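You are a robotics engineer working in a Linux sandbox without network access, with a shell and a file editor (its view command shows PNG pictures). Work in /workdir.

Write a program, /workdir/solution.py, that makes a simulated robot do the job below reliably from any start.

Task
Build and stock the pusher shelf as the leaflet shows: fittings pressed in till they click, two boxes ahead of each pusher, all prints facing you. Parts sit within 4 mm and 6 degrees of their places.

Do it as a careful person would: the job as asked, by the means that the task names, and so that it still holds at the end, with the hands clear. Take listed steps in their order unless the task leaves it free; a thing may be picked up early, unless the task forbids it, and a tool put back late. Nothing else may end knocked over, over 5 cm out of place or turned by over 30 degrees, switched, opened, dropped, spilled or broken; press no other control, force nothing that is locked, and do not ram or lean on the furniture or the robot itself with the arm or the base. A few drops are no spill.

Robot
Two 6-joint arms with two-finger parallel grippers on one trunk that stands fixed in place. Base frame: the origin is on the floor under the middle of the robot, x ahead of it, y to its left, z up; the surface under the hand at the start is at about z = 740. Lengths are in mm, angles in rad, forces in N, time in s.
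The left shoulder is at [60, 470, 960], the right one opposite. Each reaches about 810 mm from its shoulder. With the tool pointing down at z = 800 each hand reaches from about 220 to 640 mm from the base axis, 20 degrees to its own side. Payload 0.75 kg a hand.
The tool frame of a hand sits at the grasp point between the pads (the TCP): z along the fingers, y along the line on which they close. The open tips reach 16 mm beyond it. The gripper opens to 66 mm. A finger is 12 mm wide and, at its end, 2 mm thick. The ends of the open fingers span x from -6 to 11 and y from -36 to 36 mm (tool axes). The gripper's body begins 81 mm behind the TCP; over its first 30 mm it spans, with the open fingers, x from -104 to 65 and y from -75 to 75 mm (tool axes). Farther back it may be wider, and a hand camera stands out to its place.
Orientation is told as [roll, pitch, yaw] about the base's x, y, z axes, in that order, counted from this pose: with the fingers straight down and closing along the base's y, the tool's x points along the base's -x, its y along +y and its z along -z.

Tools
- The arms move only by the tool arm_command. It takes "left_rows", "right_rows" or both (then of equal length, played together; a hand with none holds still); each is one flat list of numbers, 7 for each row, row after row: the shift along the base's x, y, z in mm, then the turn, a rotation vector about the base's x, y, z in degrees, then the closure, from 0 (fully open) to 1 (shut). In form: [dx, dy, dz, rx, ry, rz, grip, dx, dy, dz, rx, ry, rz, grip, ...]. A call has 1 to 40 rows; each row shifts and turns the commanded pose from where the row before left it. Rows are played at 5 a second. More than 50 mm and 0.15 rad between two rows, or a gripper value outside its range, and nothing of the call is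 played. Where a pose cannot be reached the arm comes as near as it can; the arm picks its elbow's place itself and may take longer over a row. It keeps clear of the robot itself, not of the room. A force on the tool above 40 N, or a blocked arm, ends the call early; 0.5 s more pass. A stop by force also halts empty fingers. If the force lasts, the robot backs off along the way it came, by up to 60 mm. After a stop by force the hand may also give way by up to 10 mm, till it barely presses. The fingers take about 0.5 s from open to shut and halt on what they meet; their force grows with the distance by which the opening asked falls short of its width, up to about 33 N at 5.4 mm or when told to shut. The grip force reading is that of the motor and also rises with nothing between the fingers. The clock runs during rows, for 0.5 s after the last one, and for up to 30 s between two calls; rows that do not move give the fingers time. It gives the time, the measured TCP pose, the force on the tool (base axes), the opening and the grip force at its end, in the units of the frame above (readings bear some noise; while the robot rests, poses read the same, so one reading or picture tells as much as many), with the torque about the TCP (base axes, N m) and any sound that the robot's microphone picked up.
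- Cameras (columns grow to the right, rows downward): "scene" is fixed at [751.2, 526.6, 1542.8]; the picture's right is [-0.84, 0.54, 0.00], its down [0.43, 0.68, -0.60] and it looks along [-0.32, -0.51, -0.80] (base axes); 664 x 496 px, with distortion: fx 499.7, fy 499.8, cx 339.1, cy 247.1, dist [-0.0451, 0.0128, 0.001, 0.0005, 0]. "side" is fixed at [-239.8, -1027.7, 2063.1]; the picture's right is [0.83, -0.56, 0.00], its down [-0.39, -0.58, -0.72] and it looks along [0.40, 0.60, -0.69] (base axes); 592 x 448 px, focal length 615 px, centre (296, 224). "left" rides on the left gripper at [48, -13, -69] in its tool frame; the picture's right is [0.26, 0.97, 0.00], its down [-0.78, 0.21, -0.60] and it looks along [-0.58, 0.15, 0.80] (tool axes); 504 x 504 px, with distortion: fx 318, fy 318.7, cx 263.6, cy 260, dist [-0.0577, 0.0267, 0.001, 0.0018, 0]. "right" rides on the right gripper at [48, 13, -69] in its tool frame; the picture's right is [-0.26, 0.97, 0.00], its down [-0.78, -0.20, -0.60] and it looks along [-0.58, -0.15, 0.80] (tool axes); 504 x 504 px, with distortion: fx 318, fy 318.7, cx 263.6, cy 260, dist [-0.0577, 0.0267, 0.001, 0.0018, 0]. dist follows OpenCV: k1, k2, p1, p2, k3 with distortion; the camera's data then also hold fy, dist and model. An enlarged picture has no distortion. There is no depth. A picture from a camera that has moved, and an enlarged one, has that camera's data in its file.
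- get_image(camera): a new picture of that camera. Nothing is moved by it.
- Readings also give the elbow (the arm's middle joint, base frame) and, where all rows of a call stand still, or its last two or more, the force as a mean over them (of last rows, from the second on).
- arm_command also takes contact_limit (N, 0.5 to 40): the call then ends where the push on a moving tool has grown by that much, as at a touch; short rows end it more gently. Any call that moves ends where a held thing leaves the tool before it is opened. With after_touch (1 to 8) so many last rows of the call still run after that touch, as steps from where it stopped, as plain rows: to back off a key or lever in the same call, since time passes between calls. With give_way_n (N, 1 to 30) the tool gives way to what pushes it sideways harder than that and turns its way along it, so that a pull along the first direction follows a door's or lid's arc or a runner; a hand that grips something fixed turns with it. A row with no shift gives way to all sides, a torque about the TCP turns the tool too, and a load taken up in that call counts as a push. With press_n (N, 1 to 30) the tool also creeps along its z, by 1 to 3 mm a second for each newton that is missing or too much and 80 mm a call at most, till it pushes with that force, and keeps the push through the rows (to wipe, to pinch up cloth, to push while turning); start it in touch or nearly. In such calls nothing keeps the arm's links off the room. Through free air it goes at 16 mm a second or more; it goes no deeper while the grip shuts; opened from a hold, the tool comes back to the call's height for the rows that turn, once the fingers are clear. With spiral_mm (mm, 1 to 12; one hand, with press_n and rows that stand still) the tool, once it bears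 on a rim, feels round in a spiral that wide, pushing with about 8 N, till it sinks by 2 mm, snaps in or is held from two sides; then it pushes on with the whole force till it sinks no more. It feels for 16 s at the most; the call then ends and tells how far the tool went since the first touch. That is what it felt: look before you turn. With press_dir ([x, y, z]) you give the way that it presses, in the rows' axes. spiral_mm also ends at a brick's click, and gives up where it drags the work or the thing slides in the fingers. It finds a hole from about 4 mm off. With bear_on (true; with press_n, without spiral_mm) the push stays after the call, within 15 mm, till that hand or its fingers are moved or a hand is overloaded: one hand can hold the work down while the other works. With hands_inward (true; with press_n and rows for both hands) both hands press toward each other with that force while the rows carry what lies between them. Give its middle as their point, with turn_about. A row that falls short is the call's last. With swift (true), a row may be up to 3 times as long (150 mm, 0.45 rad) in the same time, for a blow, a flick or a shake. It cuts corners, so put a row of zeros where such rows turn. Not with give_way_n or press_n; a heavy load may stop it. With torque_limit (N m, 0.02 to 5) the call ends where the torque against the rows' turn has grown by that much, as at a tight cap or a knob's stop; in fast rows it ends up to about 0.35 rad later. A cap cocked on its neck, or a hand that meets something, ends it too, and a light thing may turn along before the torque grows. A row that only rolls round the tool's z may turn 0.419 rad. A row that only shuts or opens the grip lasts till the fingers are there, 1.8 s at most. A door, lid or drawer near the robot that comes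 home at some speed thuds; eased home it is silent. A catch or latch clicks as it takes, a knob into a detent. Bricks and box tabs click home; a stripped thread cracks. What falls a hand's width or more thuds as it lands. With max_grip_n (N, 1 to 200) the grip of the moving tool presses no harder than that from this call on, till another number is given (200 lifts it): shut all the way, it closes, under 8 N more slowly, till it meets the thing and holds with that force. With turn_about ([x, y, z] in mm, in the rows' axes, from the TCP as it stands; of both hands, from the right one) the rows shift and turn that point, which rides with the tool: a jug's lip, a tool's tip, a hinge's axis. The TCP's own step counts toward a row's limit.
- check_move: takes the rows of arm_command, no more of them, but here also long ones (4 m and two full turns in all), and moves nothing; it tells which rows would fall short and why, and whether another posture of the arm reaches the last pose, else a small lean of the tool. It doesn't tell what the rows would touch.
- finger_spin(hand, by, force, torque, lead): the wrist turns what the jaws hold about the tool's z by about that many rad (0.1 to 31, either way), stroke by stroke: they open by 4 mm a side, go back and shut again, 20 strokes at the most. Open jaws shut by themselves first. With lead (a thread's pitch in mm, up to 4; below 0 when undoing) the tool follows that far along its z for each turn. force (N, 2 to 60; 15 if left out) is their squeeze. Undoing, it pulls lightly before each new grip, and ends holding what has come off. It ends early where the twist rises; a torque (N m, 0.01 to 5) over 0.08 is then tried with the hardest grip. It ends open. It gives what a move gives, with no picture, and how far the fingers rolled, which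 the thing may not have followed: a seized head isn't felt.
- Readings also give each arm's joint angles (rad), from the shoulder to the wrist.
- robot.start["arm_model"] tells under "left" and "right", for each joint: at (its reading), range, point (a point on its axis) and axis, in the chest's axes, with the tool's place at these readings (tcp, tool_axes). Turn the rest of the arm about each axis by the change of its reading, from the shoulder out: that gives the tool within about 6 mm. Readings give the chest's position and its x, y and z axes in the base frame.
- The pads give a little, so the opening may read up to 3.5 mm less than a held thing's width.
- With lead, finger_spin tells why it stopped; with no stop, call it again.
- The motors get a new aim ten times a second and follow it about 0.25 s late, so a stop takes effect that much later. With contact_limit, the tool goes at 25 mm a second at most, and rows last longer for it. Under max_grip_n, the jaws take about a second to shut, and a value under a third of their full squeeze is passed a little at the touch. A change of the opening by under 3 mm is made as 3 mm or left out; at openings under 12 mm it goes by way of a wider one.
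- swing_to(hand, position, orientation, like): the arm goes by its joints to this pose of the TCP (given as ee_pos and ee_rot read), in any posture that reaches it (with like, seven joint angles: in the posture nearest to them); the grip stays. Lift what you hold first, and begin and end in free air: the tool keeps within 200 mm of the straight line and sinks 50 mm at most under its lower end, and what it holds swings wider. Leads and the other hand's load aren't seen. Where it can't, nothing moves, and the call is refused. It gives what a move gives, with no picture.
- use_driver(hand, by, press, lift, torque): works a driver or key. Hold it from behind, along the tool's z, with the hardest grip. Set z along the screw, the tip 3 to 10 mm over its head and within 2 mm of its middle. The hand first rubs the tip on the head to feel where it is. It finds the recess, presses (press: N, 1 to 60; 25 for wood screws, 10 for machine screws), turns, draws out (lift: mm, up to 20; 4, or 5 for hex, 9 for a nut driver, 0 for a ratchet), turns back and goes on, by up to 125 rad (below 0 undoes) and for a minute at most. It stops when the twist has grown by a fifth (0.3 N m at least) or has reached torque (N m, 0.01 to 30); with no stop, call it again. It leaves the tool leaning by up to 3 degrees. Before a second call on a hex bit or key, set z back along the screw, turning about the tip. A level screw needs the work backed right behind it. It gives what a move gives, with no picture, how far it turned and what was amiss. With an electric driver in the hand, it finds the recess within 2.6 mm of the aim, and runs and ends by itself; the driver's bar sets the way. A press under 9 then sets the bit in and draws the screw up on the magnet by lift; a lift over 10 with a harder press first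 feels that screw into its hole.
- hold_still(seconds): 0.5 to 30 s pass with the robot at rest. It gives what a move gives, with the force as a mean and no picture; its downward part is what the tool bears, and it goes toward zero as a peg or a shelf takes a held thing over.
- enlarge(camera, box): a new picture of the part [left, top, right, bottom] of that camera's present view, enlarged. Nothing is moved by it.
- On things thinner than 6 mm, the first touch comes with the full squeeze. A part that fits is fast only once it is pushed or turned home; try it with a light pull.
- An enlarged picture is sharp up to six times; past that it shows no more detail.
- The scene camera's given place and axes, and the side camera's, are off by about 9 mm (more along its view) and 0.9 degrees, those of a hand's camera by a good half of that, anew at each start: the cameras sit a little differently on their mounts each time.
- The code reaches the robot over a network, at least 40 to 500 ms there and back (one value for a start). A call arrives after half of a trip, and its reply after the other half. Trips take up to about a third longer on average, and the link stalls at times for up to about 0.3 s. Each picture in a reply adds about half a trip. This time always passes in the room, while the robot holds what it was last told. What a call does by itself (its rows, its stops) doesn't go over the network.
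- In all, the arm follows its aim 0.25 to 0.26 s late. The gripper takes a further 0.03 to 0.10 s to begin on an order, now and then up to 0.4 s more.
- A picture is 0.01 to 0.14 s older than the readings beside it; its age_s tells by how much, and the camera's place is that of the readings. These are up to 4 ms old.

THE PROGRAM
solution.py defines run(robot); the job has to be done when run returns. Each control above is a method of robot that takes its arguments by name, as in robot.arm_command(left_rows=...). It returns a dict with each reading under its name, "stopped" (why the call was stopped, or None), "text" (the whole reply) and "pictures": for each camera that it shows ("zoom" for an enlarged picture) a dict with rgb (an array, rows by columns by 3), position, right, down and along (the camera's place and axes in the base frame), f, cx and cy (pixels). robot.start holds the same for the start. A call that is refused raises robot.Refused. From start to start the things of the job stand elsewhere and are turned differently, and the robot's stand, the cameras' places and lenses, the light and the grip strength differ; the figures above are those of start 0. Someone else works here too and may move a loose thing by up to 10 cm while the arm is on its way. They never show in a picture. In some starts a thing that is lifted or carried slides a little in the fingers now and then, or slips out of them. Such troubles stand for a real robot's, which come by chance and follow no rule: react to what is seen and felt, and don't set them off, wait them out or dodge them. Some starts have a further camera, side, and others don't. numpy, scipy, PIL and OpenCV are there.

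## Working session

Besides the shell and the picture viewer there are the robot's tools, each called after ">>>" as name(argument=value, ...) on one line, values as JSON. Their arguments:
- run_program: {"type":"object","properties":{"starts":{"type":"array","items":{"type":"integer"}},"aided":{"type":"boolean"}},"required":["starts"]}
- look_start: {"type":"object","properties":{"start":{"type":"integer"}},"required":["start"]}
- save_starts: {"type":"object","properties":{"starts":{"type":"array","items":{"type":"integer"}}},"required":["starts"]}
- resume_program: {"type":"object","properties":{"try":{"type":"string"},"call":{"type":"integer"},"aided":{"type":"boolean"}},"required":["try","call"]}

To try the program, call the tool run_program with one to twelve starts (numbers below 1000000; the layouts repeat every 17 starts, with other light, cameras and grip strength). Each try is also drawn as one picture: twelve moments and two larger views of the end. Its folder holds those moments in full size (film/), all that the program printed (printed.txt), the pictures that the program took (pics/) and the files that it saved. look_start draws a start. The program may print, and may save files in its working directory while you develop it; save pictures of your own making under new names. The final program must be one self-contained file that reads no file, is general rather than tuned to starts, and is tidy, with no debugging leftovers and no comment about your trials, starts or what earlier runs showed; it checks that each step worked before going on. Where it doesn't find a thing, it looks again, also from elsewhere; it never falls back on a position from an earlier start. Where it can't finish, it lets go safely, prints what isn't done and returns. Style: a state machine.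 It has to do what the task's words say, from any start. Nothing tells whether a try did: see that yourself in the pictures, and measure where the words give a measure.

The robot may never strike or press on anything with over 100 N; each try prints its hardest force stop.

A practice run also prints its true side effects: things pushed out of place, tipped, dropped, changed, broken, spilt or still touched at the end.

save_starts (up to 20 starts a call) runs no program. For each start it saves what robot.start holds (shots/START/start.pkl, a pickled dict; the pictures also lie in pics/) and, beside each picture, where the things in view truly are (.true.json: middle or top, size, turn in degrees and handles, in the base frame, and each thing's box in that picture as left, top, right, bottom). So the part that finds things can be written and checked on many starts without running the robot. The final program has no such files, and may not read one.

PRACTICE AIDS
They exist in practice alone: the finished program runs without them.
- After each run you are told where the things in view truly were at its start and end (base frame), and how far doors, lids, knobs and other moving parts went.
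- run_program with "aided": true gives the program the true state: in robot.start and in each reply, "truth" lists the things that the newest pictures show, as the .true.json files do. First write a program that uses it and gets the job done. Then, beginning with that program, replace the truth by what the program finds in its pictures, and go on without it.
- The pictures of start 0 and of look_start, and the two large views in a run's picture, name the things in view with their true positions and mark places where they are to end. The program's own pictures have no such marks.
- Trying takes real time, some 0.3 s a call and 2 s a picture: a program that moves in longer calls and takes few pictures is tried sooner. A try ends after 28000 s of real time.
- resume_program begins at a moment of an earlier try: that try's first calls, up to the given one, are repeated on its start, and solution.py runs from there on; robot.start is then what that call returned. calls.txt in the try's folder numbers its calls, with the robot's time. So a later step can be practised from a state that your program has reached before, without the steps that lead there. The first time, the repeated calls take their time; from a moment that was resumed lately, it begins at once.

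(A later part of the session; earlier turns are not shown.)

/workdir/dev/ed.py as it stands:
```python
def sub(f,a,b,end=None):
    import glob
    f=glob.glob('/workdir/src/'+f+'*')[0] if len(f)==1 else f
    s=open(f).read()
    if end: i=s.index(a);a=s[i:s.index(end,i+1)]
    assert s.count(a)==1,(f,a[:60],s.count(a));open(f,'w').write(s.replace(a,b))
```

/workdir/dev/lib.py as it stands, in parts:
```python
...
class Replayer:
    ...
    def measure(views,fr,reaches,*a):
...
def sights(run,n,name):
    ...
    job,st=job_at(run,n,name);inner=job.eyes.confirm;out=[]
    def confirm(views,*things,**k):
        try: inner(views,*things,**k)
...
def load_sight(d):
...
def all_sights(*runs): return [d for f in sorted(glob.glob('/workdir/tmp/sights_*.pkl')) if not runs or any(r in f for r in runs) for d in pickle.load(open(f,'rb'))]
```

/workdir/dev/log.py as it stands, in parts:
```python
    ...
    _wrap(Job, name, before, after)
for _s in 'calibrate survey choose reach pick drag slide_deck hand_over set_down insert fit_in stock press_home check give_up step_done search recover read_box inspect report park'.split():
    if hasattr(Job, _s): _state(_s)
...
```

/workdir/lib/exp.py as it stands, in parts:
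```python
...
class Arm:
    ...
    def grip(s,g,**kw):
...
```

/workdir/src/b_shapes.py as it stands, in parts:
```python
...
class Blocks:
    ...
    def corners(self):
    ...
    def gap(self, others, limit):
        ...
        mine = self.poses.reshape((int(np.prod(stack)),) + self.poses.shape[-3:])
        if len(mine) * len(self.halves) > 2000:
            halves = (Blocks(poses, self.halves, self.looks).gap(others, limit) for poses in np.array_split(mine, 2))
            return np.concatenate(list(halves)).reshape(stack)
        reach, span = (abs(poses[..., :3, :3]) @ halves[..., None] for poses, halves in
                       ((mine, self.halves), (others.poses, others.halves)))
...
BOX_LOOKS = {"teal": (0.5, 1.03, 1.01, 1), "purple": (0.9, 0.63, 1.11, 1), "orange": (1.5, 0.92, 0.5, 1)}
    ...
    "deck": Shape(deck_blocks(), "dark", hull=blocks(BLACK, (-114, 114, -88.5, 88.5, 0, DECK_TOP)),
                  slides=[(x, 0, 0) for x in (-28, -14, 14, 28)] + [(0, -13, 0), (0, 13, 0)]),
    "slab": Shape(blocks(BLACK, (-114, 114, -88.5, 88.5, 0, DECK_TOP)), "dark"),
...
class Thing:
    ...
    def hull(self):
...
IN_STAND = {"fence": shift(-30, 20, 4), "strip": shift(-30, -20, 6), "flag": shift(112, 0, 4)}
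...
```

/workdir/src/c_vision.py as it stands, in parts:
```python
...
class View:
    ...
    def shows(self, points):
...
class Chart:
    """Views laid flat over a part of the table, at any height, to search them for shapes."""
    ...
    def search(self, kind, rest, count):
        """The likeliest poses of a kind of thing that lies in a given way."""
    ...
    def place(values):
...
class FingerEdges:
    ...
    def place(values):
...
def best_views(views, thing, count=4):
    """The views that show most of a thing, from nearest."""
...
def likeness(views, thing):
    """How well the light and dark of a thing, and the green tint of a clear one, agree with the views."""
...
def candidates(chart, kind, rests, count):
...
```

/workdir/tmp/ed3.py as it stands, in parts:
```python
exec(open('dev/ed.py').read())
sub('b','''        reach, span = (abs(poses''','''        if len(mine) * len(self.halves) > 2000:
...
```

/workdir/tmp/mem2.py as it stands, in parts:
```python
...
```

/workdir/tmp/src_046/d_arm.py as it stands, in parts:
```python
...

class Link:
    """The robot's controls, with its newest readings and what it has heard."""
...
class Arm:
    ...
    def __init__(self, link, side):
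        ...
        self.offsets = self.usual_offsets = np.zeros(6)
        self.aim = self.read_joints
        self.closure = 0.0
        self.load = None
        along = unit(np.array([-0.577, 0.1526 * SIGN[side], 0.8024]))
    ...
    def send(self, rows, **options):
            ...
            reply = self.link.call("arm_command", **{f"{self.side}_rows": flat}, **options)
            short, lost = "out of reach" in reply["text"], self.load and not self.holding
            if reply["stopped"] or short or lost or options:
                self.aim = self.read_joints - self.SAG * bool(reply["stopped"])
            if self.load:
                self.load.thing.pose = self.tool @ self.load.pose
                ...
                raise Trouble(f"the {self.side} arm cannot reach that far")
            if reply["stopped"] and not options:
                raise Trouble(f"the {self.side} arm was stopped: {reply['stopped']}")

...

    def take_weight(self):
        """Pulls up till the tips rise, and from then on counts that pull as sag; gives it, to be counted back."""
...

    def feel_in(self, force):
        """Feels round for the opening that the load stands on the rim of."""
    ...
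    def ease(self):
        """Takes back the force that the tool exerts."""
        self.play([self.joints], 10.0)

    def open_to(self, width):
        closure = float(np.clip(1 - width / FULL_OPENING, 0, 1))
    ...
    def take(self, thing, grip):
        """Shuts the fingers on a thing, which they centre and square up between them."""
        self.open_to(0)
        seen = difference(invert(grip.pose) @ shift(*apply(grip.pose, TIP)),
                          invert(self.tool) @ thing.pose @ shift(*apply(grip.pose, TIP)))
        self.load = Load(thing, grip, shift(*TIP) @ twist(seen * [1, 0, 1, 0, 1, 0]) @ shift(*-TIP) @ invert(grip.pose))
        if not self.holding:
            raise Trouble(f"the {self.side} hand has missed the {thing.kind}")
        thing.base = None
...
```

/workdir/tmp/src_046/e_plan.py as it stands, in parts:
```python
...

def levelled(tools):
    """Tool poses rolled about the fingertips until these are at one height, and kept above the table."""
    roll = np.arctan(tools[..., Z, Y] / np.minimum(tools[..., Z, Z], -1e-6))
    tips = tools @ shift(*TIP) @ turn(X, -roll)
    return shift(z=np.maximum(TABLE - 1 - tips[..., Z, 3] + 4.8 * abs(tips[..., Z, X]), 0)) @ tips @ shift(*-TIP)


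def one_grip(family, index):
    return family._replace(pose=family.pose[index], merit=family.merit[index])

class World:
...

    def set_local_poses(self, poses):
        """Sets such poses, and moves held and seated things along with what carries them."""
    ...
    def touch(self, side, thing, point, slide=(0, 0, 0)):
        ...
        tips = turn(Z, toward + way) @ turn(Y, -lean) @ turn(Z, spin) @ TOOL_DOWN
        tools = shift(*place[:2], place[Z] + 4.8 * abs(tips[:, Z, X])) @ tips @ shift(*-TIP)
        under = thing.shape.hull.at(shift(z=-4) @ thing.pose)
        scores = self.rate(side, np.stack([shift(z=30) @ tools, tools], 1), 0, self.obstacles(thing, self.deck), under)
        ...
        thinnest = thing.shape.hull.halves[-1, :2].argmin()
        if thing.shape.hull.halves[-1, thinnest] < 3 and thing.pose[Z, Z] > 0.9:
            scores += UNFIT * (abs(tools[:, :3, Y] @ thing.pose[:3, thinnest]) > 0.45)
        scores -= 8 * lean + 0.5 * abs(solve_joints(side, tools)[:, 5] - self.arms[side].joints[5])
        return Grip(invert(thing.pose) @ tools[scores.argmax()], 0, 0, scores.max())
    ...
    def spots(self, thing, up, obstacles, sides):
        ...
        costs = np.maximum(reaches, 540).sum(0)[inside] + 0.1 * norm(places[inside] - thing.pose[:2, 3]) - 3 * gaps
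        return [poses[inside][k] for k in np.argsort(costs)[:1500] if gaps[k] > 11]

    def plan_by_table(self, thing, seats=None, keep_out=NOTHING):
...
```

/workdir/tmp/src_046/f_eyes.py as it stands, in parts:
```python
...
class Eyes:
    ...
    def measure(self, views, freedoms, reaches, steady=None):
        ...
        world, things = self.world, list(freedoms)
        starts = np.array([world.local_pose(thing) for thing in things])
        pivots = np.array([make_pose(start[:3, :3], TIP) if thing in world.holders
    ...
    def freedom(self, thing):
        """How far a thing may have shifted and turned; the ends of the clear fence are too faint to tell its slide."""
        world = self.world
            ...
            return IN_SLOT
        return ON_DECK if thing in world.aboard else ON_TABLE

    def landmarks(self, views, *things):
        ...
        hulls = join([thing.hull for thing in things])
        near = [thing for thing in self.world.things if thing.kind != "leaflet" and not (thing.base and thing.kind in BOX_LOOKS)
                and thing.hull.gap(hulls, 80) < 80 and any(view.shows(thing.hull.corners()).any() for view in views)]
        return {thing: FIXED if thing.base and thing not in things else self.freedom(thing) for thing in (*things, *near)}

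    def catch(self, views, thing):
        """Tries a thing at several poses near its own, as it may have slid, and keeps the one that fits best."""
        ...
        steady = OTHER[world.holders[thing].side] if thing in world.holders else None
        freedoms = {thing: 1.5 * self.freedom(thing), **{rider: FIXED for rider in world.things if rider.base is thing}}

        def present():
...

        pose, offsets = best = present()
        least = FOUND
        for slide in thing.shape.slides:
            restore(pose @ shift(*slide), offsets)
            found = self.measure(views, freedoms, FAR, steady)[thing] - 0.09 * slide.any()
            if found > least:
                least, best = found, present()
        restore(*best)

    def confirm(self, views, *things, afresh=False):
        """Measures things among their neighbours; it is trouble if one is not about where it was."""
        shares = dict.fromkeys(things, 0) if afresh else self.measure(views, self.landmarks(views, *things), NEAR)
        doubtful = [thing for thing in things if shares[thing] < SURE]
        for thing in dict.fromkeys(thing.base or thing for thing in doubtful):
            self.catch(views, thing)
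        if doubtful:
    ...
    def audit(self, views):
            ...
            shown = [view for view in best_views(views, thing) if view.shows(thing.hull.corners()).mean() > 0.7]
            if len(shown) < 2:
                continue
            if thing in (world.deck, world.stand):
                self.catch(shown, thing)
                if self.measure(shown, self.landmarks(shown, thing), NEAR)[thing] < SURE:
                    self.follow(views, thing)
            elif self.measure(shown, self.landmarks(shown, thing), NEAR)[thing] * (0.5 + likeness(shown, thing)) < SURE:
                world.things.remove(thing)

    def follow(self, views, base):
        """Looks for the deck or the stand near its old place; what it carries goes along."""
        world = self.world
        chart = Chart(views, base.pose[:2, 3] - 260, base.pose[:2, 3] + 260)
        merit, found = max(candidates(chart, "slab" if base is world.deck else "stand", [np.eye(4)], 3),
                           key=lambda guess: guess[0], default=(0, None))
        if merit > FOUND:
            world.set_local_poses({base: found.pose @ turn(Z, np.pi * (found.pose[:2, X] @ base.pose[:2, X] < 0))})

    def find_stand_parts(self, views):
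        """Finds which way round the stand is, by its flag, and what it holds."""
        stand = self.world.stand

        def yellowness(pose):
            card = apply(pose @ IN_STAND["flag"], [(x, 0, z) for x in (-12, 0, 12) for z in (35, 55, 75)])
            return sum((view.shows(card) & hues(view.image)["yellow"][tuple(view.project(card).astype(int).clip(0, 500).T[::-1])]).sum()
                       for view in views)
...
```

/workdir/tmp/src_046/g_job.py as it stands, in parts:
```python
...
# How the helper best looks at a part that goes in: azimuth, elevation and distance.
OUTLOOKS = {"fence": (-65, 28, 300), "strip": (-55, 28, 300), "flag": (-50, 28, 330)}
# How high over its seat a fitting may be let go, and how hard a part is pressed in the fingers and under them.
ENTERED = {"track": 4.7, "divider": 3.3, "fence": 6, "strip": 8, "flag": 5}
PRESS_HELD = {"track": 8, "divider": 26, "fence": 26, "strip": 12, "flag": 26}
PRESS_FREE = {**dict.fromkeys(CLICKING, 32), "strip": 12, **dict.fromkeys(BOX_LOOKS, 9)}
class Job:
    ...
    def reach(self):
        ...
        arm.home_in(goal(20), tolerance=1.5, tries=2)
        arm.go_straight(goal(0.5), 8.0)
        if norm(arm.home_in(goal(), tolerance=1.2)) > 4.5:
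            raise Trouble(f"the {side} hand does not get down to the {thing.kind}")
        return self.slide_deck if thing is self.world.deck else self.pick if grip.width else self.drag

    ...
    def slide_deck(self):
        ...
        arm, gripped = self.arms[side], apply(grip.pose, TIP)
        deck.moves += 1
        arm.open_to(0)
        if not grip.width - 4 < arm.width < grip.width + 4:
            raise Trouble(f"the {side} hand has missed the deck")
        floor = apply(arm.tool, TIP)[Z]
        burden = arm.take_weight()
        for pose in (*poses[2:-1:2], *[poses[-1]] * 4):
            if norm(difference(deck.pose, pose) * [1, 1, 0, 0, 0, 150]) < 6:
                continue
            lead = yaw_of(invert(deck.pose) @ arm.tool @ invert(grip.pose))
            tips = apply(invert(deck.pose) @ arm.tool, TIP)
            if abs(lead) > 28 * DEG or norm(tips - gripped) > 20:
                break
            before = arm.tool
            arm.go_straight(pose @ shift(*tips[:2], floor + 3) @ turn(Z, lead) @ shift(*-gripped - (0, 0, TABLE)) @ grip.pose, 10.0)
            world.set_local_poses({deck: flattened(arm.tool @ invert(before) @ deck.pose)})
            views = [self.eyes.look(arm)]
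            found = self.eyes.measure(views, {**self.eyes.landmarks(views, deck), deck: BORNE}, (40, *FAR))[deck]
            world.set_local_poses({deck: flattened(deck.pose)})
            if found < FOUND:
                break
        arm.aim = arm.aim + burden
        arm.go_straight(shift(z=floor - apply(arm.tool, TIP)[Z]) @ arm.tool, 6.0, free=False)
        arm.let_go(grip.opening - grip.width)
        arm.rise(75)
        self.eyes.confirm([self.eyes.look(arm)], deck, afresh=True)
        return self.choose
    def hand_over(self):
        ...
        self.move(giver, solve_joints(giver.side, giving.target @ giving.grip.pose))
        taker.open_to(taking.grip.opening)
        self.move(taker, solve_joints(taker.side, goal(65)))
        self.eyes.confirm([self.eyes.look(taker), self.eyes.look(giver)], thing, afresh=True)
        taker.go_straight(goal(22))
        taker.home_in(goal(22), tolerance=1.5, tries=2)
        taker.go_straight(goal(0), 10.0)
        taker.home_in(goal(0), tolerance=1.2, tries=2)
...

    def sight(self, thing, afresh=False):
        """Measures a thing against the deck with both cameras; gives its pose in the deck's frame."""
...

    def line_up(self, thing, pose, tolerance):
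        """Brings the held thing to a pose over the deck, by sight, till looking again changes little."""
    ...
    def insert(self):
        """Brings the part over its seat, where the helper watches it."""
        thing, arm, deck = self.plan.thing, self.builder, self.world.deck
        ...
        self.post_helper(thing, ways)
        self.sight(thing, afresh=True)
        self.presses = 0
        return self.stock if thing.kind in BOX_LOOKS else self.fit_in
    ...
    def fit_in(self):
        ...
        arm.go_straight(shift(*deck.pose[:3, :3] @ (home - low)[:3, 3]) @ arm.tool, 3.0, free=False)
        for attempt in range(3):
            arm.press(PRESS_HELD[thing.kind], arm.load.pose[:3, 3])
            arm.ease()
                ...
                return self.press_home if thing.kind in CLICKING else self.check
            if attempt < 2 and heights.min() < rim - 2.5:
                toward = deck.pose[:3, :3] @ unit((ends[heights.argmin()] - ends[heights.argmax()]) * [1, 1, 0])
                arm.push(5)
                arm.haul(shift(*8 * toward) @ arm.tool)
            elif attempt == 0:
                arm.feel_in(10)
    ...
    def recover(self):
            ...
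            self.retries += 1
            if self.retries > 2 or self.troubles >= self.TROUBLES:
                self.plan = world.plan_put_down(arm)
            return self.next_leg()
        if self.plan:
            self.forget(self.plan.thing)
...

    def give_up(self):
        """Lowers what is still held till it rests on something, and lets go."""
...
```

```bash
cd /workdir; cat > tmp/ed4.py <<'EOF'
exec(open('dev/ed.py').read())
sub('e','''        return [poses[inside][k] for k in np.argsort(costs)[:1500] if gaps[k] > 11]
''','''        return poses[inside][[k for k in np.argsort(costs)[:1500] if gaps[k] > 11]]
''')
sub('b','''        if len(mine) * len(self.halves) > 2000:''','',end='        reach, span = (abs(poses')

# touching the table
sub('e','''def levelled(tools):''','''def levelled(tools):
    """Tool poses rolled about the fingertips until these are nearly at one height, and kept above the table."""
    roll = np.arctan(tools[..., Z, Y] / np.minimum(tools[..., Z, Z], -1e-6))
    tips = tools @ shift(*TIP) @ turn(X, np.clip(roll, -3.5 * DEG, 3.5 * DEG) - roll)
    lowest = tips[..., Z, 3] - 4.8 * abs(tips[..., Z, X]) - 25 * abs(tips[..., Z, Y])
    return shift(z=np.maximum(TABLE - 1 - lowest, 0)) @ tips @ shift(*-TIP)


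''',end='def one_grip')
sub('d','''    def take_weight(self):''','''    def touch_down(self):
        """Lowers the tool till it sinks no more."""
        for _ in range(4):
            height = self.tool[Z, 3]
            self.go_straight(shift(z=-3) @ self.tool, 4.0, free=False)
            if self.tool[Z, 3] > height - 1.2:
                break

    def take_weight(self, force):
        """Pulls up with this force, and from then on counts that pull as sag."""
        self.go_straight(shift(z=1) @ self.tool, 4.0, free=False)
        aim = self.aim
        self.push(-force)
        self.aim, self.burden = aim, self.aim - aim

''',end='    def feel_in')
sub('d','''        self.aim = self.read_joints
        self.closure = 0.0
''','''        self.aim, self.burden = self.read_joints, np.zeros(6)
        self.closure = 0.0
''')
sub('d','''            short, lost = "out of reach" in reply["text"], self.load and not self.holding
            if reply["stopped"] or short or lost or options:
                self.aim = self.read_joints - self.SAG * bool(reply["stopped"])
''','''            short, lost = "out of reach" in reply["text"] and not options, self.load and not self.holding
            if reply["stopped"] or short or lost or options:
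                self.aim, self.burden = self.read_joints - self.SAG * bool(reply["stopped"]), np.zeros(6)
''')
sub('d','''        """Takes back the force that the tool exerts."""
        self.play([self.joints], 10.0)
''','''        """Takes back the force that the tool exerts."""
        self.aim, self.burden = self.aim + self.burden, np.zeros(6)
        self.play([self.joints], 10.0)
''')
sub('g','''        arm.go_straight(goal(0.5), 8.0)
        if norm(arm.home_in(goal(), tolerance=1.2)) > 4.5:
            raise Trouble(f"the {side} hand does not get down to the {thing.kind}")
''','''        touches = not grip.width or apply(goal(), TIP)[Z] < TABLE + 2.5 + 4.8 * abs(goal()[Z, X])
        arm.go_straight(goal(3 if touches else 0.5), 8.0)
        left = arm.home_in(goal(2.5 * touches), tolerance=1.2, height_weight=0.25 if touches else 0.7)
        if norm(left * [1, 1, 0.6 if touches else 1]) > 5:
            raise Trouble(f"the {side} hand does not get down to the {thing.kind}")
        if touches:
            arm.touch_down()
''')
EOF
python3 tmp/ed4.py; export OMP_NUM_THREADS=1 OPENBLAS_NUM_THREADS=1; python3 tmp/mem2.py 046_start32 64; python3 dev/slides.py 046_start32 046_start19 2>&1 | head -60; grep -h "left the tool" -r runs/046_start*/calls.txt | head -5 | cut -c1-400;  grep -h "TROUBLE" runs/046_start*/log.txt | cut -c1-150 | sort | uniq -c
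```

```text
23 shift 34 line make_pose
46 gap 42 line spots
68 norm 2829 return norm
046_start32 139 left 41 at [-14.1   0. ] lean 30 from [545.7  52.2] -96 to [544.3  15. ] -95
     SLIP
046_start32 165 right 36.5 at [95.8  5. ] lean 15 from [549.2  11.8] -95 to [ 536. -135.] -90
     SLIP
046_start19 128 right 41 at [42.  0.] lean 8 from [560.6 -88.9] -179 to [559.3 -88.3] -151
     SLIP
046_start19 158 right 36.5 at [95.8  5. ] lean 0 from [563.2 -91.9] -157 to [ 524. -120.] -90
     SLIP
      2   TROUBLE in choose there is no way to go on with the left track
      6   TROUBLE in fit_in the fence does not go in
      1   TROUBLE in fit_in the right arm cannot reach that far
      2   TROUBLE in hand_over the right hand has missed the divider
      1   TROUBLE in pick the divider has left the left hand
      1   TROUBLE in pick the track has left the right hand
      1   TROUBLE in reach the deck is not where it was
     15   TROUBLE in reach the left hand does not get down to the divider
      1   TROUBLE in reach the track is not where it was
      1   TROUBLE in slide_deck the left arm was stopped: stopped in row 5 (left hand): the held thing left the tool; the commanded pose is now the measured o
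      1   TROUBLE in slide_deck the left arm was stopped: stopped in row 7 (left hand): the held thing left the tool; the commanded pose is now the measured o
      1   TROUBLE in slide_deck the right arm was stopped: stopped in row 1 (right hand): the held thing left the tool; the commanded pose is now the measured
      1   TROUBLE in slide_deck the right arm was stopped: stopped in row 4 (right hand): the held thing left the tool; the commanded pose is now the measured
      2   TROUBLE in slide_deck the right arm was stopped: stopped in row 5 (right hand): the held thing left the tool; the commanded pose is now the measured
      4   TROUBLE in slide_deck the right arm was stopped: stopped in row 6 (right hand): the held thing left the tool; the commanded pose is now the measured
```

```bash
cd /workdir; cat > tmp/inhand.py <<'EOF'
import re,glob,sys,collections
out=collections.defaultdict(list)
for f in sorted(sum([glob.glob(f'/workdir/runs/{r}_*/log.txt') for r in sys.argv[1:]],[])):
    kind=None;last=None
    for l in open(f):
        if l[0]=='[':
            w=l.split()
            if w[2]=='reach': kind=w[3]+('H' if l.count("('")>1 else '')
            if w[2] not in('fit_in','stock') and last: out[kind].append((f.split('/')[3][-7:],last));last=None
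            st=w[2]
        m=re.search(r'hand \[(.*?)\]',l)
        if m and st in('fit_in','stock'): last=[float(x) for x in m.group(1).split()]
import numpy as np
np.set_printoptions(precision=1,suppress=True,linewidth=200)
for k,v in out.items():
    a=np.array([x[1] for x in v]);print(k,len(a),'mean',a.mean(0),'sd',a.std(0),'z:',a[:,2])
EOF
python3 tmp/inhand.py 043 044 045 046
```

```text
fence 10 mean [-0.6  0.7 -4.9 -1.3 -0.1  0.5] sd [2.3 1.2 3.9 4.2 5.7 2. ] z: [ -3.7  -2.5  -0.3  -2.2  -4.6  -4.   -0.2 -10.3 -11.5  -9.4]
strip 12 mean [ 1.   0.   0.2  0.1 -3.8  0.3] sd [5.2 1.2 5.3 1.9 4.8 0.6] z: [11.1 -5.9 -5.  -6.9 -3.6  3.7  2.3  5.1  3.7 -4.9  3.8 -1. ]
flag 4 mean [-1.5 -0.1 -1.3 -0.1 -0.2  0.2] sd [4.1 0.2 1.1 1.1 2.3 0.6] z: [-1.  -0.6 -3.2 -0.5]
track 36 mean [ 0.3 -0.1  0.2 -0.5  0.8  0.1] sd [0.9 0.2 1.4 1.1 2.8 0.5] z: [-1.3 -1.7 -2.5 -1.6 -1.8 -1.9 -1.3  0.1  1.  -0.9 -1.1  0.5  0.1  0.8  1.4  1.6 -1.   2.1  0.6  2.7  0.8  0.5  0.4  0.6  0.7  1.   0.7  1.2 -1.   0.7  3.3  1.3  0.2 -0.5 -0.8  2.4]
divider 12 mean [-0.  -0.2  1.  -0.4 -0.2  0. ] sd [2.3 0.3 3.4 0.6 0.6 0.4] z: [ 1.6 -1.1  3.3 -0.6  2.2 -3.4 -2.5  1.2 -2.9  9.3  2.   3.1]
dividerH 13 mean [-2.6 -0.2  0.5 -0.3 -0.9 -0.3] sd [3.6 0.2 2.8 0.5 2.3 0.4] z: [ 1.3  1.3  1.6  3.8  0.1 -6.5  1.9 -1.5 -2.2  0.7  1.5 -0.1  5.2]
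teal 6 mean [ 0.2  0.  -0.7 -0.3 -1.2 -0.6] sd [0.8 0.4 1.2 0.6 0.4 0.2] z: [ 1.1 -2.1  0.8 -1.2 -1.4 -1.2]
purple 6 mean [ 0.7  0.2 -0.8 -0.5 -1.1 -0.6] sd [1.  0.6 2.1 0.6 1.  0.4] z: [-2.2 -2.2 -1.9 -0.8  3.9 -1.3]
orange 6 mean [ 1.2 -0.  -1.6  0.  -1.   0.1] sd [0.6 0.6 1.1 1.1 1.6 0.7] z: [-1.7 -3.7 -2.  -0.6 -0.3 -1.3]
fenceH 2 mean [-1.2 -0.1 -3.   0.  -6.   0.1] sd [0.1 0.2 0.2 0.2 2.  0.1] z: [-3.2 -2.9]
```

```bash
cd /workdir; cat > tmp/ed5.py <<'EOF'
exec(open('dev/ed.py').read())
# deck sliding
sub('d','''            if reply["stopped"] and not options:
''','''            if reply["stopped"] and not options and (self.load or "left the tool" not in reply["stopped"]):
''')
sub('g','''        touches = not grip.width or apply''','''        touches = thing is self.world.deck or not grip.width or apply''')
sub('g','''        deck.moves += 1
        arm.open_to(0)
''','''        deck.moves += 1
        if deck.moves % 8 == 0:
            raise Trouble("the deck does not come to its place")
        arm.open_to(0)
        floor = apply(arm.tool, TIP)[Z]
        arm.take_weight(4)
        for pose in (*poses[2:-1:2], *[poses[-1]] * 4):
            lead = yaw_of(invert(deck.pose) @ arm.tool @ invert(grip.pose))
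            tips = apply(invert(deck.pose) @ arm.tool, TIP)
            if arm.width < grip.width - 4 or abs(lead) > 28 * DEG or norm(tips - gripped) > 20 or TABLE + tips[Z] > floor + 4.5:
                break
            if norm(difference(deck.pose, pose) * [1, 1, 0, 0, 0, 150]) > 6:
                before = arm.tool
                arm.go_straight(pose @ shift(*tips[:2], floor + 1.5) @ turn(Z, lead) @ shift(*-gripped - (0, 0, TABLE)) @ grip.pose, 10.0)
                world.set_local_poses({deck: flattened(arm.tool @ invert(before) @ deck.pose)})
                views = [self.eyes.look(arm)]
                found = self.eyes.measure(views, {**self.eyes.landmarks(views, deck), deck: BORNE}, (40, *FAR))[deck]
                world.set_local_poses({deck: flattened(deck.pose)})
                if found < FOUND:
                    break
        arm.ease()
        arm.open_to(grip.opening)
        arm.rise(75)
''',end='        self.eyes.confirm([self.eyes.look(arm)], deck, afresh=True)')
sub('b','slides=[(x, 0, 0) for x in (-28, -14, 14, 28)]','slides=[(x, 0, 0) for x in (-56, -28, -14, 14, 28, 56)]')

# anchored priors
sub('d','''        self.open_to(0)
        seen = difference(''','''        self.open_to(0)
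        self.load = Load(thing, grip, squared(invert(self.tool) @ thing.pose, grip))
''',end='        if not self.holding:\n            raise Trouble(f"the {self.side} hand has missed')
sub('d','''class Link:''','''def squared(pose, grip):
    """A thing's pose in the tool frame, once the fingers have centred it and squared it up between them."""
    pinch = shift(*apply(grip.pose, TIP))
    slip = difference(invert(grip.pose) @ pinch, pose @ pinch) * [1, 0, 1, 0, 1, 0]
    return shift(*TIP) @ twist(slip) @ shift(*-TIP) @ invert(grip.pose)


class Link:''')
sub('d','"""Shuts the fingers on a thing, which they centre and square up between them."""\n        ','')
sub('e','''    def set_local_poses(self, poses):''','''    def likely_pose(self, thing):
        """The same before a new look: fingers and slots hold a thing straight, whatever the last look told."""
        if thing in self.holders:
            return squared(self.holders[thing].load.pose, self.holders[thing].load.grip)
        return IN_STAND[thing.kind] if thing.base and thing.base is self.stand else self.local_pose(thing)

    def set_local_poses(self, poses):''')
sub('f','starts = np.array([world.local_pose(thing) for thing in things])','starts = np.array([world.likely_pose(thing) for thing in things])')
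sub('f','''        """How far a thing may have shifted and turned;''','''        """How far a thing may have shifted and turned; the ends of the clear fence are too faint to trust."""
        world = self.world
        trust = np.array([0.4 if thing.kind == "fence" else 1, 1, 1, 1, 1, 1])
        if thing in world.holders:
            _, closing, along = abs(world.local_pose(thing)[:3, :3])
            return trust * np.append(2.5 - 2.1 * closing, 0.027 + 0.053 * closing - 0.015 * along)
        if thing.base is world.stand:
            return trust * IN_SLOT
''',end='        return ON_DECK if')
sub('f','''        near = [thing for thing in self.world.things if thing.kind != "leaflet" and not (thing.base and thing.kind in BOX_LOOKS)
                and thing.hull.gap''','''        near = [thing for thing in self.world.things if thing.kind != "leaflet" and not (thing.base and thing.kind in BOX_LOOKS)
                and thing not in self.world.holders and thing.hull.gap''')
sub('f','''        pose, offsets = best = present()
''','''        pose, offsets = best = present()
        guesses = list(pose @ shift(*thing.shape.slides.T))
        if steady:
            guesses += list(shift(*TIP) @ turn(Y, np.array([-15, -8, 8, 15]) * DEG) @ shift(*-TIP) @ pose)
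        least = FOUND
        for k, guess in enumerate(guesses):
            restore(guess, offsets)
            found = self.measure(views, freedoms, FAR, steady)[thing] - 0.09 * (k > 0)
            if found > least:
                least, best = found, present()
            if least > 0.8:
                break
        restore(*best)

''',end='    def confirm(')
sub('f','''            if len(shown) < 2:
''','''            if thing in (world.deck, world.stand):
                self.follow(views, thing)
            elif len(shown) > 1 and self.measure(shown, self.landmarks(shown, thing), NEAR)[thing] * (0.5 + likeness(shown, thing)) < SURE:
                world.things.remove(thing)

    def follow(self, views, base):
        """Looks for the deck or the stand at and around its old place; what it carries goes along."""
        world, old = self.world, base.pose
        chart = Chart(views, old[:2, 3] - 240, old[:2, 3] + 240)
        found = [rival.pose for merit, rival in candidates(chart, "slab" if base is world.deck else "stand", [np.eye(4)], 3) if merit > FOUND]
        best, least = old, FOUND
        for k, pose in enumerate([old, *found]):
            world.set_local_poses({base: pose @ turn(Z, np.pi * (pose[:2, X] @ old[:2, X] < 0))})
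            shown = [view for view in best_views(views, base) if view.shows(base.hull.corners()).mean() > 0.6]
            if len(shown) > 1:
                merit = self.measure(shown, self.with_riders(base), FAR)[base] - 0.03 * (k > 0)
                if merit > least:
                    best, least = base.pose, merit
            elif k == 0:
                break
        world.set_local_poses({base: best})

''',end='    def find_stand_parts')
sub('f','''        freedoms = {thing: 1.5 * self.freedom(thing), **{rider: FIXED for rider in world.things if rider.base is thing}}
''','''        freedoms = self.with_riders(thing)
''')
sub('f','''    def catch(self''','''    def with_riders(self, thing):
        """A thing with a wide freedom, and what it carries."""
        return {thing: 1.5 * self.freedom(thing), **{rider: FIXED for rider in self.world.things if rider.base is thing}}

    def catch(self''')

# touch
sub('e','''        tools = shift(*place[:2], place[Z] + 4.8 * abs(tips[:, Z, X])) @ tips @ shift(*-TIP)
''','''        tools = shift(*place) @ tips @ shift(4.8 * np.clip(tips[:, Z, X] / 0.1, -1, 1)) @ shift(*-TIP)
''')
sub('e','''        if thing.shape.hull.halves[-1, thinnest] < 3 and thing.pose[Z, Z] > 0.9:
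            scores += UNFIT * (abs(tools[:, :3, Y] @ thing.pose[:3, thinnest]) > 0.45)
''','''        across = abs(tools[:, :3, Y] @ thing.pose[:3, thinnest])
        if thing.kind == "track":
            scores += 8 * across
        elif thing.shape.hull.halves[-1, thinnest] < 3 and thing.pose[Z, Z] > 0.9:
            scores += UNFIT * (across > 0.45)
''')

# hand-over
sub('g','''        taker.open_to(taking.grip.opening)
''','''        taker.open_to(taking.grip.opening + 8)
''')
sub('g','''        taker.go_straight(goal(22))
        taker.home_in(goal(22), tolerance=1.5, tries=2)
''','''        taker.go_straight(goal(28))
        self.eyes.confirm([self.eyes.look(taker), self.eyes.look(giver)], thing)
        taker.home_in(goal(22), tolerance=1.5, tries=2)
''')

# first sight
sub('g','''    def sight(self, thing, afresh=False):''','''    def watch(self, thing):
        return [self.eyes.look(self.builder), self.eyes.look(self.helper, (thing.middle + thing.pose[:3, 3]) / 2)]

    def sight(self, thing):
        """Measures a thing against the deck with both cameras; gives its pose in the deck's frame."""
        self.eyes.confirm(self.watch(thing), self.world.deck, thing)
        return self.world.on_deck(thing)

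''',end='    def line_up(')
sub('g','''        """Brings the part over its seat, where the helper watches it."""''','''        """Brings the part over its seat, where the helper watches it; the clear fence shows only lower down."""''')
sub('g','''        self.sight(thing, afresh=True)
''','''        self.eyes.confirm(self.watch(thing), deck, *[thing] * (thing.kind != "fence"), afresh=True)
''')
sub('g','"fence": (-65, 28, 300)','"fence": (-62, 36, 300)')
EOF
python3 tmp/ed5.py; grep -n "def fit_in" -A36 src/g_job.py | head -5; python3 dev/brief.py 046_start32 500 700 1 | cut -c1-900; python3 dev/brief.py 046_start19 480 700 1 | cut -c1-900
```

```text
379:    def fit_in(self):
380-        """Lowers a fitting into its pocket and presses it.
381-
382-        If one end stays on the rim, it is drawn toward the other end; if all of it does, the hand feels for the way in.
383-        """
 S[-3.8 -10.2 89.7 -8.9 -0.1 1]
 500:fit_in h3 S[0.6 -1.4 5.8 0.5 0.2 0.2] h2 S[0.1 0 9 1 0.9 0] P8@48.7 P12@48.6 P15@48.1 P18@48.1 SNAP P19@47.2
[520 t=1162] reach fence fence score 25 [(right, 4, 23)] h1 h3
 532:pick 533 take width 2.8 tip [391.5 93.3 784.4]
 534:insert S[-2 -3.2 99.7 -6.3 3.6 -0.7]
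 538:fit_in h6 S[-0.6 0.8 13.7 0.8 0.5 0.6] P7@57.0 P12@54.9 P16@54.9 P20@54.8 P25@54.8 S[1.4 -7.2 19.2 -4.6 -0.9 -0.4] P18@54.2 P19@54.1 P25@54.0 S[-0.1 -7.2 18.7 -5.4 -0.6 -0.2] !!fit_in the fence does not go in
 563:recover
 564:insert S[5.5 2.8 85.4 1.7 -0.9 0.1]
 568:fit_in h6 S[1.2 0 63.3 3.3 0.2 0.7] h6 S[1.9 -0.1 24.2 2.3 -2.8 1] h0 S[-0.3 0.4 14.3 0.7 1 1.3] h1 P23@50.0 P29@49.9 S[0.5 0.4 15.1 0.9 0.5 1.2] P12@49.6 P15@49.6 P20@49.4 P25@49.3 S[2.4 -0.2 15.6 3.2 2.5 1.8] !!fit_in the fence does not go in
 605:recover
 606:insert S[-7.4 -7.3 94.1 -5.7 13.8 0.3]
 610:fit_in h6 S[1.1 -0.5 19.3 2.3 -3.4 1.1] h4 S[-0.5 4.1 14.6 7.2 2 -0.4] h6 S[-0.7 2.2 14.5 -0.8 2.7 0] h1 P26@48.9 S[-0.6 1.1 12 -0.3 0.9 -0.6] P5@42.1 P8@41.9 P13@41.8 P16@41.8 P18@41.7 P25@41.6 S[-6.6 -4.6 6.6 -4.1 -2.5 0.8] P-0@44.3 P2@43.7 P5@42.3 P8@40.8 P12@38.5 P17@38.3 SNAP P20@37.4
[664 t=1489] reach teal first teal box score 30 [(right, 28, 8)] h1 h1
 673:pick 674 take width 26.4 tip [377.2 -260.1 804.9]
 675:insert S[-1.1 -33.8 68.3 -1 -1.5 -1.5]
 679:stock h1 S[0.5 -30.8 43.9 0.2 1 0.5] h3 S[-0.4 8.1 43.5 1 -0.3 1.1] h1 S[0.9 3.8 43.2 -0.1 -0.5 0.2]
 696:check S[-1.4 -0.1 -0.2 -0.4 0.4 0.4]
 699:read_box
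 h2 h1
 485:pick 486 take width 1.8 tip [313.6 79.9 769]
 487:insert S[-2.6 0.4 102.2 -0.5 0.2 -0.5]
 492:fit_in h3 S[-0.1 -2 6.7 0.7 1.4 0.9] h3 S[-0.6 0.7 6.9 0.2 -0.5 -0.1] P10@39.2 P14@39.0 SNAP P16@38.1
[512 t=1086] reach fence fence score 35 [(right, 4, 0)] h2 h2
 524:pick 525 take width 3.0 tip [383.6 -59.6 782.9]
 526:insert S[0.4 3.1 106.5 -0.6 0 -0.1]
 530:fit_in h1 S[-0.5 -1.7 11.6 0.8 0.2 0.1] h1 S[0 -0.6 13.9 1.1 0.2 0.2] P11@47.7 P15@47.7 P19@47.6 P24@47.6 P27@47.5 S[-3.8 0.5 6 2.2 3.7 0.3] P2@48.2 P6@47.8 P9@47.7 P12@47.6 P17@47.5 P21@47.5 P25@47.4 S[-0.8 0.4 6.2 3.1 3.4 0.4] P2@47.8 P6@47.6 P9@47.5 P12@47.2 P15@47.1 P19@46.8 P20@46.4 P23@45.8 S[4.1 2.1 5.1 4.8 2.1 -0.1] !!fit_in the fence does not go in
 569:recover
 570:insert S[-2.3 1 100.7 1.1 0.4 -1.2]
 575:fit_in h0 S[0.4 -3.6 14.8 -2.9 0.1 2] h0 S[-0.5 -0.2 14.9 -0.1 0.5 0.1] P15@52.9 P20@52.8 P23@52.9 P31@52.7 S[-3 3.1 10.2 1.1 0.9 0.3] P14@52.4 P19@52.3 P24@52.2 P26@52.2 S[-6.8 5.5 10.7 -0.4 1.3 0.5] !!fit_in the fence does not go in
 597:recover
 598:insert S[-0.5 4 96.3 0.3 -1.9 -0.6]
 603:fit_in h2 S[1.3 -1.5 11.9 -1.5 -0.4 0.6] h4 S[-0.3 -0.4 15.8 -1.9 0.4 0] h0 S[-0.3 0.8 14.3 0.3 0.1 0.3] P12@47.5 P18@47.4 P19@47.3 P24@47.1 P29@46.9 S[-1.5 0.6 1.3 0.1 1.7 0]
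 630:press_home h1 P15@69.3 P20@69.4 P24@69.3 P31@68.8
 642:check S[-5.9 0.1 5.8 3.5 3.5 0.2]
[645 t=1364] reach fence fence score 0 [(left, 4, 23), (right, 4, 30)] h0 h0
 653:pick 654 take width 3.0 tip [448.4 -24.4 802.4]
 655:hand_over h1 h0 664 take width 3.0 tip [353.8 8.1 937.9]
 666:insert S[2.8 1.4 102.4 -0.6 -2.9 -1.1]
 672:fit_in h1 S[-0.1 -1.8 12 0.2 1.7 1] h1 S[-0.9 0.2 14.8 0.2 0.5 0.4] h3 P17@53.9 P20@53.9 P26@53.7 S[-2.8 0.5 8.9 0.2 2.5 0.3] P3@53.3 P4@48.8 P8@48.8 P13@48.7 P15@48.8 P22@48.6 P26@48.5
```

```bash
cd /workdir; cat dev/mksights.py; cat > tmp/chain.py <<'EOF'
exec(open('/workdir/dev/lib.py').read())
kind=sys.argv[1];S=[d for d in all_sights(*sys.argv[2:]) if d['kind']==kind and d['state'] in('insert','fit_in')]
last=None;P=[]
for d in S:
    job,V,things=load_sight(d);th=things[-1];arm=job.builder
    if not arm.load: continue
    key=(d['run'],arm.load.grip.pose.tobytes())
    if key!=last: pose=squared(arm.load.pose,arm.load.grip);print(d['run'])
    last=key;old=difference(job.plan.legs[-1].target,job.world.on_deck(th))
    job.world.set_local_poses({th:pose})
    try:
        if d['state']=='insert': job.eyes.confirm(V,job.world.deck,*[th]*(kind!='fence'),afresh=True)
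        else: job.eyes.confirm(V,*things)
    except Trouble as e: print(e)
    pose=arm.load.pose;sh=job.eyes.measure(V,{th:FIXED+1e-3,job.world.deck:FIXED},(3,));job.world.set_local_poses({th:pose})
    np.set_printoptions(precision=1)
    print('  ',d['n'],d['state'],difference(job.plan.legs[-1].target,job.world.on_deck(th))*[1,1,1,57,57,57],'hand',difference(np.eye(4),shift(*-TIP)@pose@arm.load.grip.pose@shift(*TIP))*[1,1,1,57,57,57],'%.2f'%sh[th])
EOF
export OMP_NUM_THREADS=1 OPENBLAS_NUM_THREADS=1; python3 tmp/chain.py fence 045 046
```

```text
exec(open('/workdir/dev/lib.py').read())
# collects every confirm() of the runs (replayed with the run's own code) into tmp/sights_RUN.pkl
for run in sys.argv[1:]:
    out=[];SS=states(run);R0=Replayer(run)
    for k,s in enumerate(SS):
        if s[1] not in('insert','fit_in','stock','reach','hand_over','set_down'): continue
        R=R0;R.n=s[0];job=Job(R);job.link.readings.update(R.readings());_loads(job,s[2]);_LOG[1]=R
        inner=job.eyes.confirm
        def confirm(views,*things,**kw):
            V=[dict(v.__dict__,image=cv2.imencode('.png',v.image.astype(np.uint8))[1],others=(v.others.poses,v.others.halves,v.others.looks)) for v in views]
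            del job.eyes.confirm
            out.append(dict(run=run,n=R.n,state=s[1],job=_dumps(job),rd={k:v for k,v in job.link.readings.items() if k!='pictures'},views=V,things=[job.world.things.index(t) for t in things],kw=kw,kind=things[-1].kind))
            job.eyes.confirm=confirm
            inner(views,*things,**kw)
        job.eyes.confirm=confirm
        try: getattr(job,s[1])()
        except (Trouble,StopIteration) as e: pass
    pickle.dump(out,open(f'/workdir/tmp/sights_{run}.pkl','wb'));print(run,len(out))
045_start2
   606 insert [ -0.6   1.9 103.2   0.3   0.1   0.1] hand [0.2 0.  0.6 0.  0.1 0. ] 0.48
   612 fit_in [-1.  -0.4 12.2  0.3  0.3  0.3] hand [ 0.1  0.3 -0.3 -0.1  3.7 -0.2] 0.74
   615 fit_in [-0.9 -0.9 14.3  0.5  0.6  0.4] hand [ 0.1  0.3 -0.2 -0.1  3.8 -0.2] 0.64
   626 fit_in [2.5 0.7 5.8 0.4 3.4 0.7] hand [-0.3  0.3 -1.6  0.4  7.4 -0.6] 0.55
045_start6
   450 insert [ -1.4   1.  103.6  -0.3  -0.   -0.4] hand [-1.5  0.  -0.1  0.  -0.7  0. ] 0.26
   456 fit_in [-7.6 -1.  18.   0.5 -0.1  0.3] hand [ 0.4 -0.2 -1.  -0.6  0.7 -0. ] 0.73
   465 fit_in [-10.9   0.3   6.    0.9   3.4  -0.2] hand [ 0.9 -0.1 -0.9 -0.6  4.   0.3] 0.57
   473 fit_in [-14.7   0.2   5.8   3.    3.6  -0.1] hand [ 0.9 -0.2 -1.6 -0.3  3.6 -0.7] 0.60
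   478 insert [ -8.5  -7.4 100.   -1.7   1.8   0.1] hand [ 0.9 -0.2 -1.6 -0.3  3.6 -0.7] 0.59
   484 fit_in [-2.9  1.4 13.9  4.   2.9 -1.1] hand [ 0.3 -0.2 -1.  -0.2  3.6  0.7] 0.72
   490 fit_in [ 1.8  3.7 12.3  3.   0.7 -0.4] hand [ 0.6 -0.2 -1.4 -0.2  3.6  0.5] 0.74
   496 fit_in [ 2.7  0.6 10.2  1.7 -1.4  0.3] hand [ 1.  -0.2 -1.5  0.3  3.6  0.2] 0.79
046_start19
   530 insert [  0.1   2.3 104.2   0.2  -0.2  -0.2] hand [-0.1  0.  -1.1  0.   0.4  0. ] 0.45
   534 fit_in [-2.9 -1.8 12.   1.  -0.4 -0.3] hand [ 2.4 -0.1 -2.5 -0.3  0.3  0.1] 0.82
   537 fit_in [-3.1 -0.9 14.6  1.1 -0.5 -0.3] hand [ 3.2 -0.1 -3.1 -0.2  0.4  0.1] 0.82
   546 fit_in [-7.4 -0.   6.7  2.   3.3 -0.1] hand [ 3.3 -0.2 -4.5 -0.5  4.1  0.1] 0.70
   557 fit_in [-4.6  0.   6.8  3.1  3.2 -0.1] hand [ 3.6 -0.2 -4.6 -0.8  3.   0.3] 0.65
   569 fit_in [ 0.4  0.4  5.8  2.9  1.7 -0.1] hand [ 3.6 -0.1 -5.1 -0.1  0.9  0.4] 0.63
   575 insert [ -5.4  -1.5 102.1  -1.7  -0.3   0.1] hand [ 3.6 -0.1 -5.1 -0.1  0.9  0.4] 0.63
   578 fit_in [-2.8 -4.  15.6 -2.8 -0.4  1.6] hand [ 3.1 -0.1 -3.3 -0.2  1.5  0.1] 0.81
   581 fit_in [-3.7 -0.5 15.3  0.  -0.2 -0.3] hand [ 3.2 -0.1 -3.4 -0.2  1.7  0.1] 0.79
   589 fit_in [-6.2  2.8 11.   1.   0.2 -0.2] hand [ 3.3 -0.1 -3.4 -0.2  1.7  0.2] 0.76
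   597 fit_in [-10.    4.8  10.7  -0.5   0.6  -0.3] hand [ 3.5 -0.2 -4.6  1.4  1.8  0.4] 0.68
   603 insert [-4.9  1.6 97.4  0.1 -0.9 -0.2] hand [ 3.5 -0.2 -4.6  1.4  1.8  0.4] 0.67
   608 fit_in [-2.3 -1.9 13.4  1.6  0.3  0.6] hand [ 3.1 -0.1 -4.3 -0.2  1.1  0.2] 0.78
   615 fit_in [-3.6 -0.5 16.2  3.2  0.8  0. ] hand [ 3.1 -0.2 -4.  -0.1  1.5  0.2] 0.77
   618 fit_in [-3.8  0.  15.4  5.2  0.5  0.4] hand [ 3.1 -0.4 -4.1 -0.1  1.3  0.2] 0.82
   627 fit_in [-5.7  0.3  6.9  4.7  3.  -0.1] hand [ 3.1 -0.1 -5.8  0.5  3.8  0.4] 0.67
046_start19
   672 insert [  1.2   0.8 101.6  -0.2  -0.1  -0.3] hand [ 0.   0.  -0.5  0.  -0.1  0. ] 0.45
   676 fit_in [-0.6 -1.9 12.8  0.3  1.6  1.1] hand [-1.3 -0.3 -0.6 -0.4  0.9 -0.1] 0.69
   680 fit_in [-1.8 -0.  15.7  0.5  0.2  0.5] hand [-2.2 -0.  -1.1 -0.5  0.3 -0.3] 0.75
   690 fit_in [-4.4  0.4  9.8  0.3  1.7  0.2] hand [-3.1 -0.1 -0.6 -0.3 -0.9 -0.2] 0.59
   701 fit_in [ 0.1 -0.2  6.7  1.7  4.2  0.6] hand [-3.8 -0.1 -1.9  0.4 -4.3 -0.3] 0.52
   713 fit_in [ 4.4 -0.2  4.7  1.9  2.6  0.6] hand [-4.2  0.2 -2.1  0.  -3.2  0.3] 0.55
   718 insert [ -1.5   0.8 103.7  -0.2  -0.8  -0.7] hand [-4.2  0.2 -2.1  0.  -3.2  0.3] 0.47
   722 fit_in [-1.4 -0.9 12.3  0.   1.7  1. ] hand [-3.2 -0.1 -1.3 -0.4 -3.5 -0.2] 0.65
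   727 fit_in [-2.9 -0.7 16.1  0.4  0.3  0.5] hand [-3.4  0.  -2.  -0.5 -4.3 -0.4] 0.66
   734 fit_in [-6.1  3.6 11.2  0.9  1.5 -0.3] hand [-3.5 -0.1 -0.7 -0.4 -4.3 -0. ] 0.73
   746 fit_in [ 1.7 -0.4  7.2  1.8  4.4  0.8] hand [-4.1  0.2 -2.9  0.4 -8.5 -0.5] 0.50
   758 fit_in [ 4.2 -0.   6.5  2.7  4.   0.8] hand [-4.1  0.3 -3.3  0.8 -8.  -0.2] 0.49
046_start32
   538 insert [  0.9   2.3 107.8  -0.3  -0.1  -0.3] hand [-1.5  0.  -0.2  0.  -0.4  0. ] 0.24
   547 fit_in [ 3.8  4.3 25.7  6.  -4.3 -0.1] hand [-1.  -0.3 -2.7 -0.2  0.4  0.7] 0.57
   556 fit_in [ 2.1  2.3 12.7  6.1  0.1  0.6] hand [-0.2  0.  -3.3  0.2 -4.2  0.3] 0.67
   563 fit_in [ 0.9  3.5 11.2  6.   0.1  0.1] hand [-0.1  0.1 -4.  -0.5 -2.7  1.2] 0.55
   568 insert [ 6.1 11.9 88.4 10.7  0.1  0.7] hand [-0.1  0.1 -4.  -0.5 -2.7  1.2] 0.44
   577 fit_in [ 0.3  7.5 63.5 10.2  5.3  1. ] hand [ 0.8  0.4 -4.4  1.  -7.5  0.8] 0.35
   586 fit_in [ 0.7  5.3 23.4  6.6  2.7  1. ] hand [ 0.4  0.7 -5.1 -0.1 -5.7 -0. ] 0.34
   589 fit_in [ 5.7  5.2 16.4  3.3 -3.4 -0.2] hand [-0.4 -0.2 -7.6 -1.4  3.   0.4] 0.47
   597 fit_in [ 4.4  4.6 11.8  2.9 -0.3 -0.4] hand [ 0.2 -0.2 -8.6 -1.6 -0.9 -0.1] 0.54
   605 fit_in [ 8.4  4.4 11.8  4.9 -0.2 -1.1] hand [ 0.8 -0.2 -8.9 -0.5 -0.7  0.2] 0.62
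   610 insert [ 5.9 -0.6 92.2  1.2 -3.4 -2.6] hand [ 0.8 -0.2 -8.9 -0.5 -0.7  0.2] 0.46
   619 fit_in [ 7.2  4.6 20.4  6.6 -7.1 -1.4] hand [  2.4  -0.2 -10.1  -2.3 -11.7   0.2] 0.38
   626 fit_in [ 4.4  4.6 13.8  4.7  1.  -1.2] hand [  3.5  -0.3  -9.2  -2.3 -17.   -0.7] 0.45
   635 fit_in [ 5.3  3.4 13.8 -0.9  1.3 -2.1] hand [  4.5   0.1  -8.4   0.4 -18.5   0. ] 0.63
   642 fit_in [ 6.2  1.4 11.4 -1.9 -0.1 -1.9] hand [  5.8  -0.2  -8.8  -1.3 -19.1   0. ] 0.63
   652 fit_in [ 0.1 -0.1  6.9  0.7 -2.9  0.2] hand [  5.4  -0.3 -10.1  -0.1 -14.8  -0.2] 0.69
```

```bash
cd /workdir; cat > tmp/ed6.py <<'EOF'
exec(open('dev/ed.py').read())
sub('g','''        for attempt in range(3):
            arm.press(PRESS_HELD''','''        for attempt in range(4):
            arm.press(PRESS_HELD''')
sub('g','''            if attempt < 2 and heights.min() < rim - 2.5:''','''            if attempt < 3 and heights.min() < rim - 2.5:''')
sub('g','''                arm.push(5)
                arm.haul(shift(*8 * toward) @ arm.tool)
''','''                arm.push(4)
                arm.haul(shift(*12 * toward) @ arm.tool)
''')
sub('g','"fence": 26, "strip": 12, "flag": 26}','"fence": 29, "strip": 12, "flag": 26}')
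sub('g','''            if self.retries > 2 or self.troubles >= self.TROUBLES:
                self.plan = world.plan_put_down(arm)
            return self.next_leg()
''','''            if self.retries > 3 or self.troubles >= self.TROUBLES:
                self.plan = world.plan_put_down(arm)
            return self.review if self.retries == 2 else self.next_leg()
''')
sub('g','''    def give_up(self):''','''    def review(self):
        """While one hand holds a part, the other looks whether the deck has been moved."""
        world, holder = self.world, self.arms[self.plan.legs[0].side]
        self.send_home(holder)
        self.eyes.audit(self.tour(self.varied(CLOSE_VIEWS), world.deck.pose[:2, 3]))
        if self.plan.step and not world.deck_is_placed:
            self.plan = world.plan_put_down(holder)
        return self.next_leg()

    def give_up(self):''')
EOF
python3 tmp/ed6.py; sed -i 's/read_box inspect report/read_box review inspect report/' dev/log.py; python3 dev/brief.py 046_start31 | cut -c1-600
```

```text
 0:calibrate 14:survey 64:search
[94 t=169] reach track None score 15 [(right, 30, 23)] 102:pick 104:set_down
[112 t=233] reach track None score 27 [(right, 30, 0)] 120:pick 122:set_down
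[129 t=270] reach orange None score 35 [(right, 28, 0)] 136:pick 138:set_down
[145 t=302] reach track None score 25 [(right, 30, 15)] 151:pick 153:set_down
[160 t=329] reach deck None score 5 [(left, 41, 38)] 171:slide_deck !!slide_deck the left arm was stopped: stopped in row 7 (left 181:recover 184:search
[190 t=387] reach deck None score 5 [(left, 41, 38)] 201:slide_deck !!slide_deck the left arm was stopped: stopped in row 5 (left 210:recover 213:search
[221 t=451] reach deck None score 6 [(left, 41, 30)] 230:slide_deck
[249 t=500] reach deck None score 3 [(left, 41, 30)] 259:slide_deck
[280 t=550] reach deck None score 5 [(right, 36.5, 23)] 288:slide_deck !!choose there is no way to go on with the left track 310:recover 312:search !!choose there is no way to go on with the left track 344:recover 344:search
[374 t=749] reach deck None score 20 [(right, 41, 15)] 383:slide_deck
[396 t=812] reach track right track score 32 [(right, 30, 0)] 403:pick 405:insert 409:fit_in 428:press_home SNAP
[439 t=886] reach track middle track score 27 [(right, 30, 0)] 447:pick 449:insert 454:fit_in !!fit_in the right arm cannot reach that far 466:recover 467:insert 471:fit_in 485:press_home SNAP
[496 t=1012] reach track None score 11 [(right, 30, 0)] 503:pick 505:set_down
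[512 t=1045] reach track left track score 25 [(right, 30, 15)] 519:pick 521:insert 526:fit_in 541:press_home SNAP
[552 t=1117] reach divider None score 16 [(left, 2.4, 0)] 559:pick 561:set_down
[569 t=1156] reach divider divider 3 score 23 [(right, 2.4, 23)] 577:pick 579:insert 585:fit_in SNAP
[606 t=1229] reach divider divider 1 score 16 [(left, 44, 90), (right, 2.4, 23)] !!reach the left hand does not get down to the divider 616:recover 619:search
[657 t=1330] reach divider divider 1 score 16 [(left, 44, 90), (right, 2.4, 23)] !!reach the left hand does not get down to the divider 665:recover 667:search
[704 t=1453] reach divider divider 1 score 16 [(left, 44, 90), (right, 2.4, 23)] !!reach the left hand does not get down to the divider 713:recover 715:park 716:report
END 716 1507.4
```

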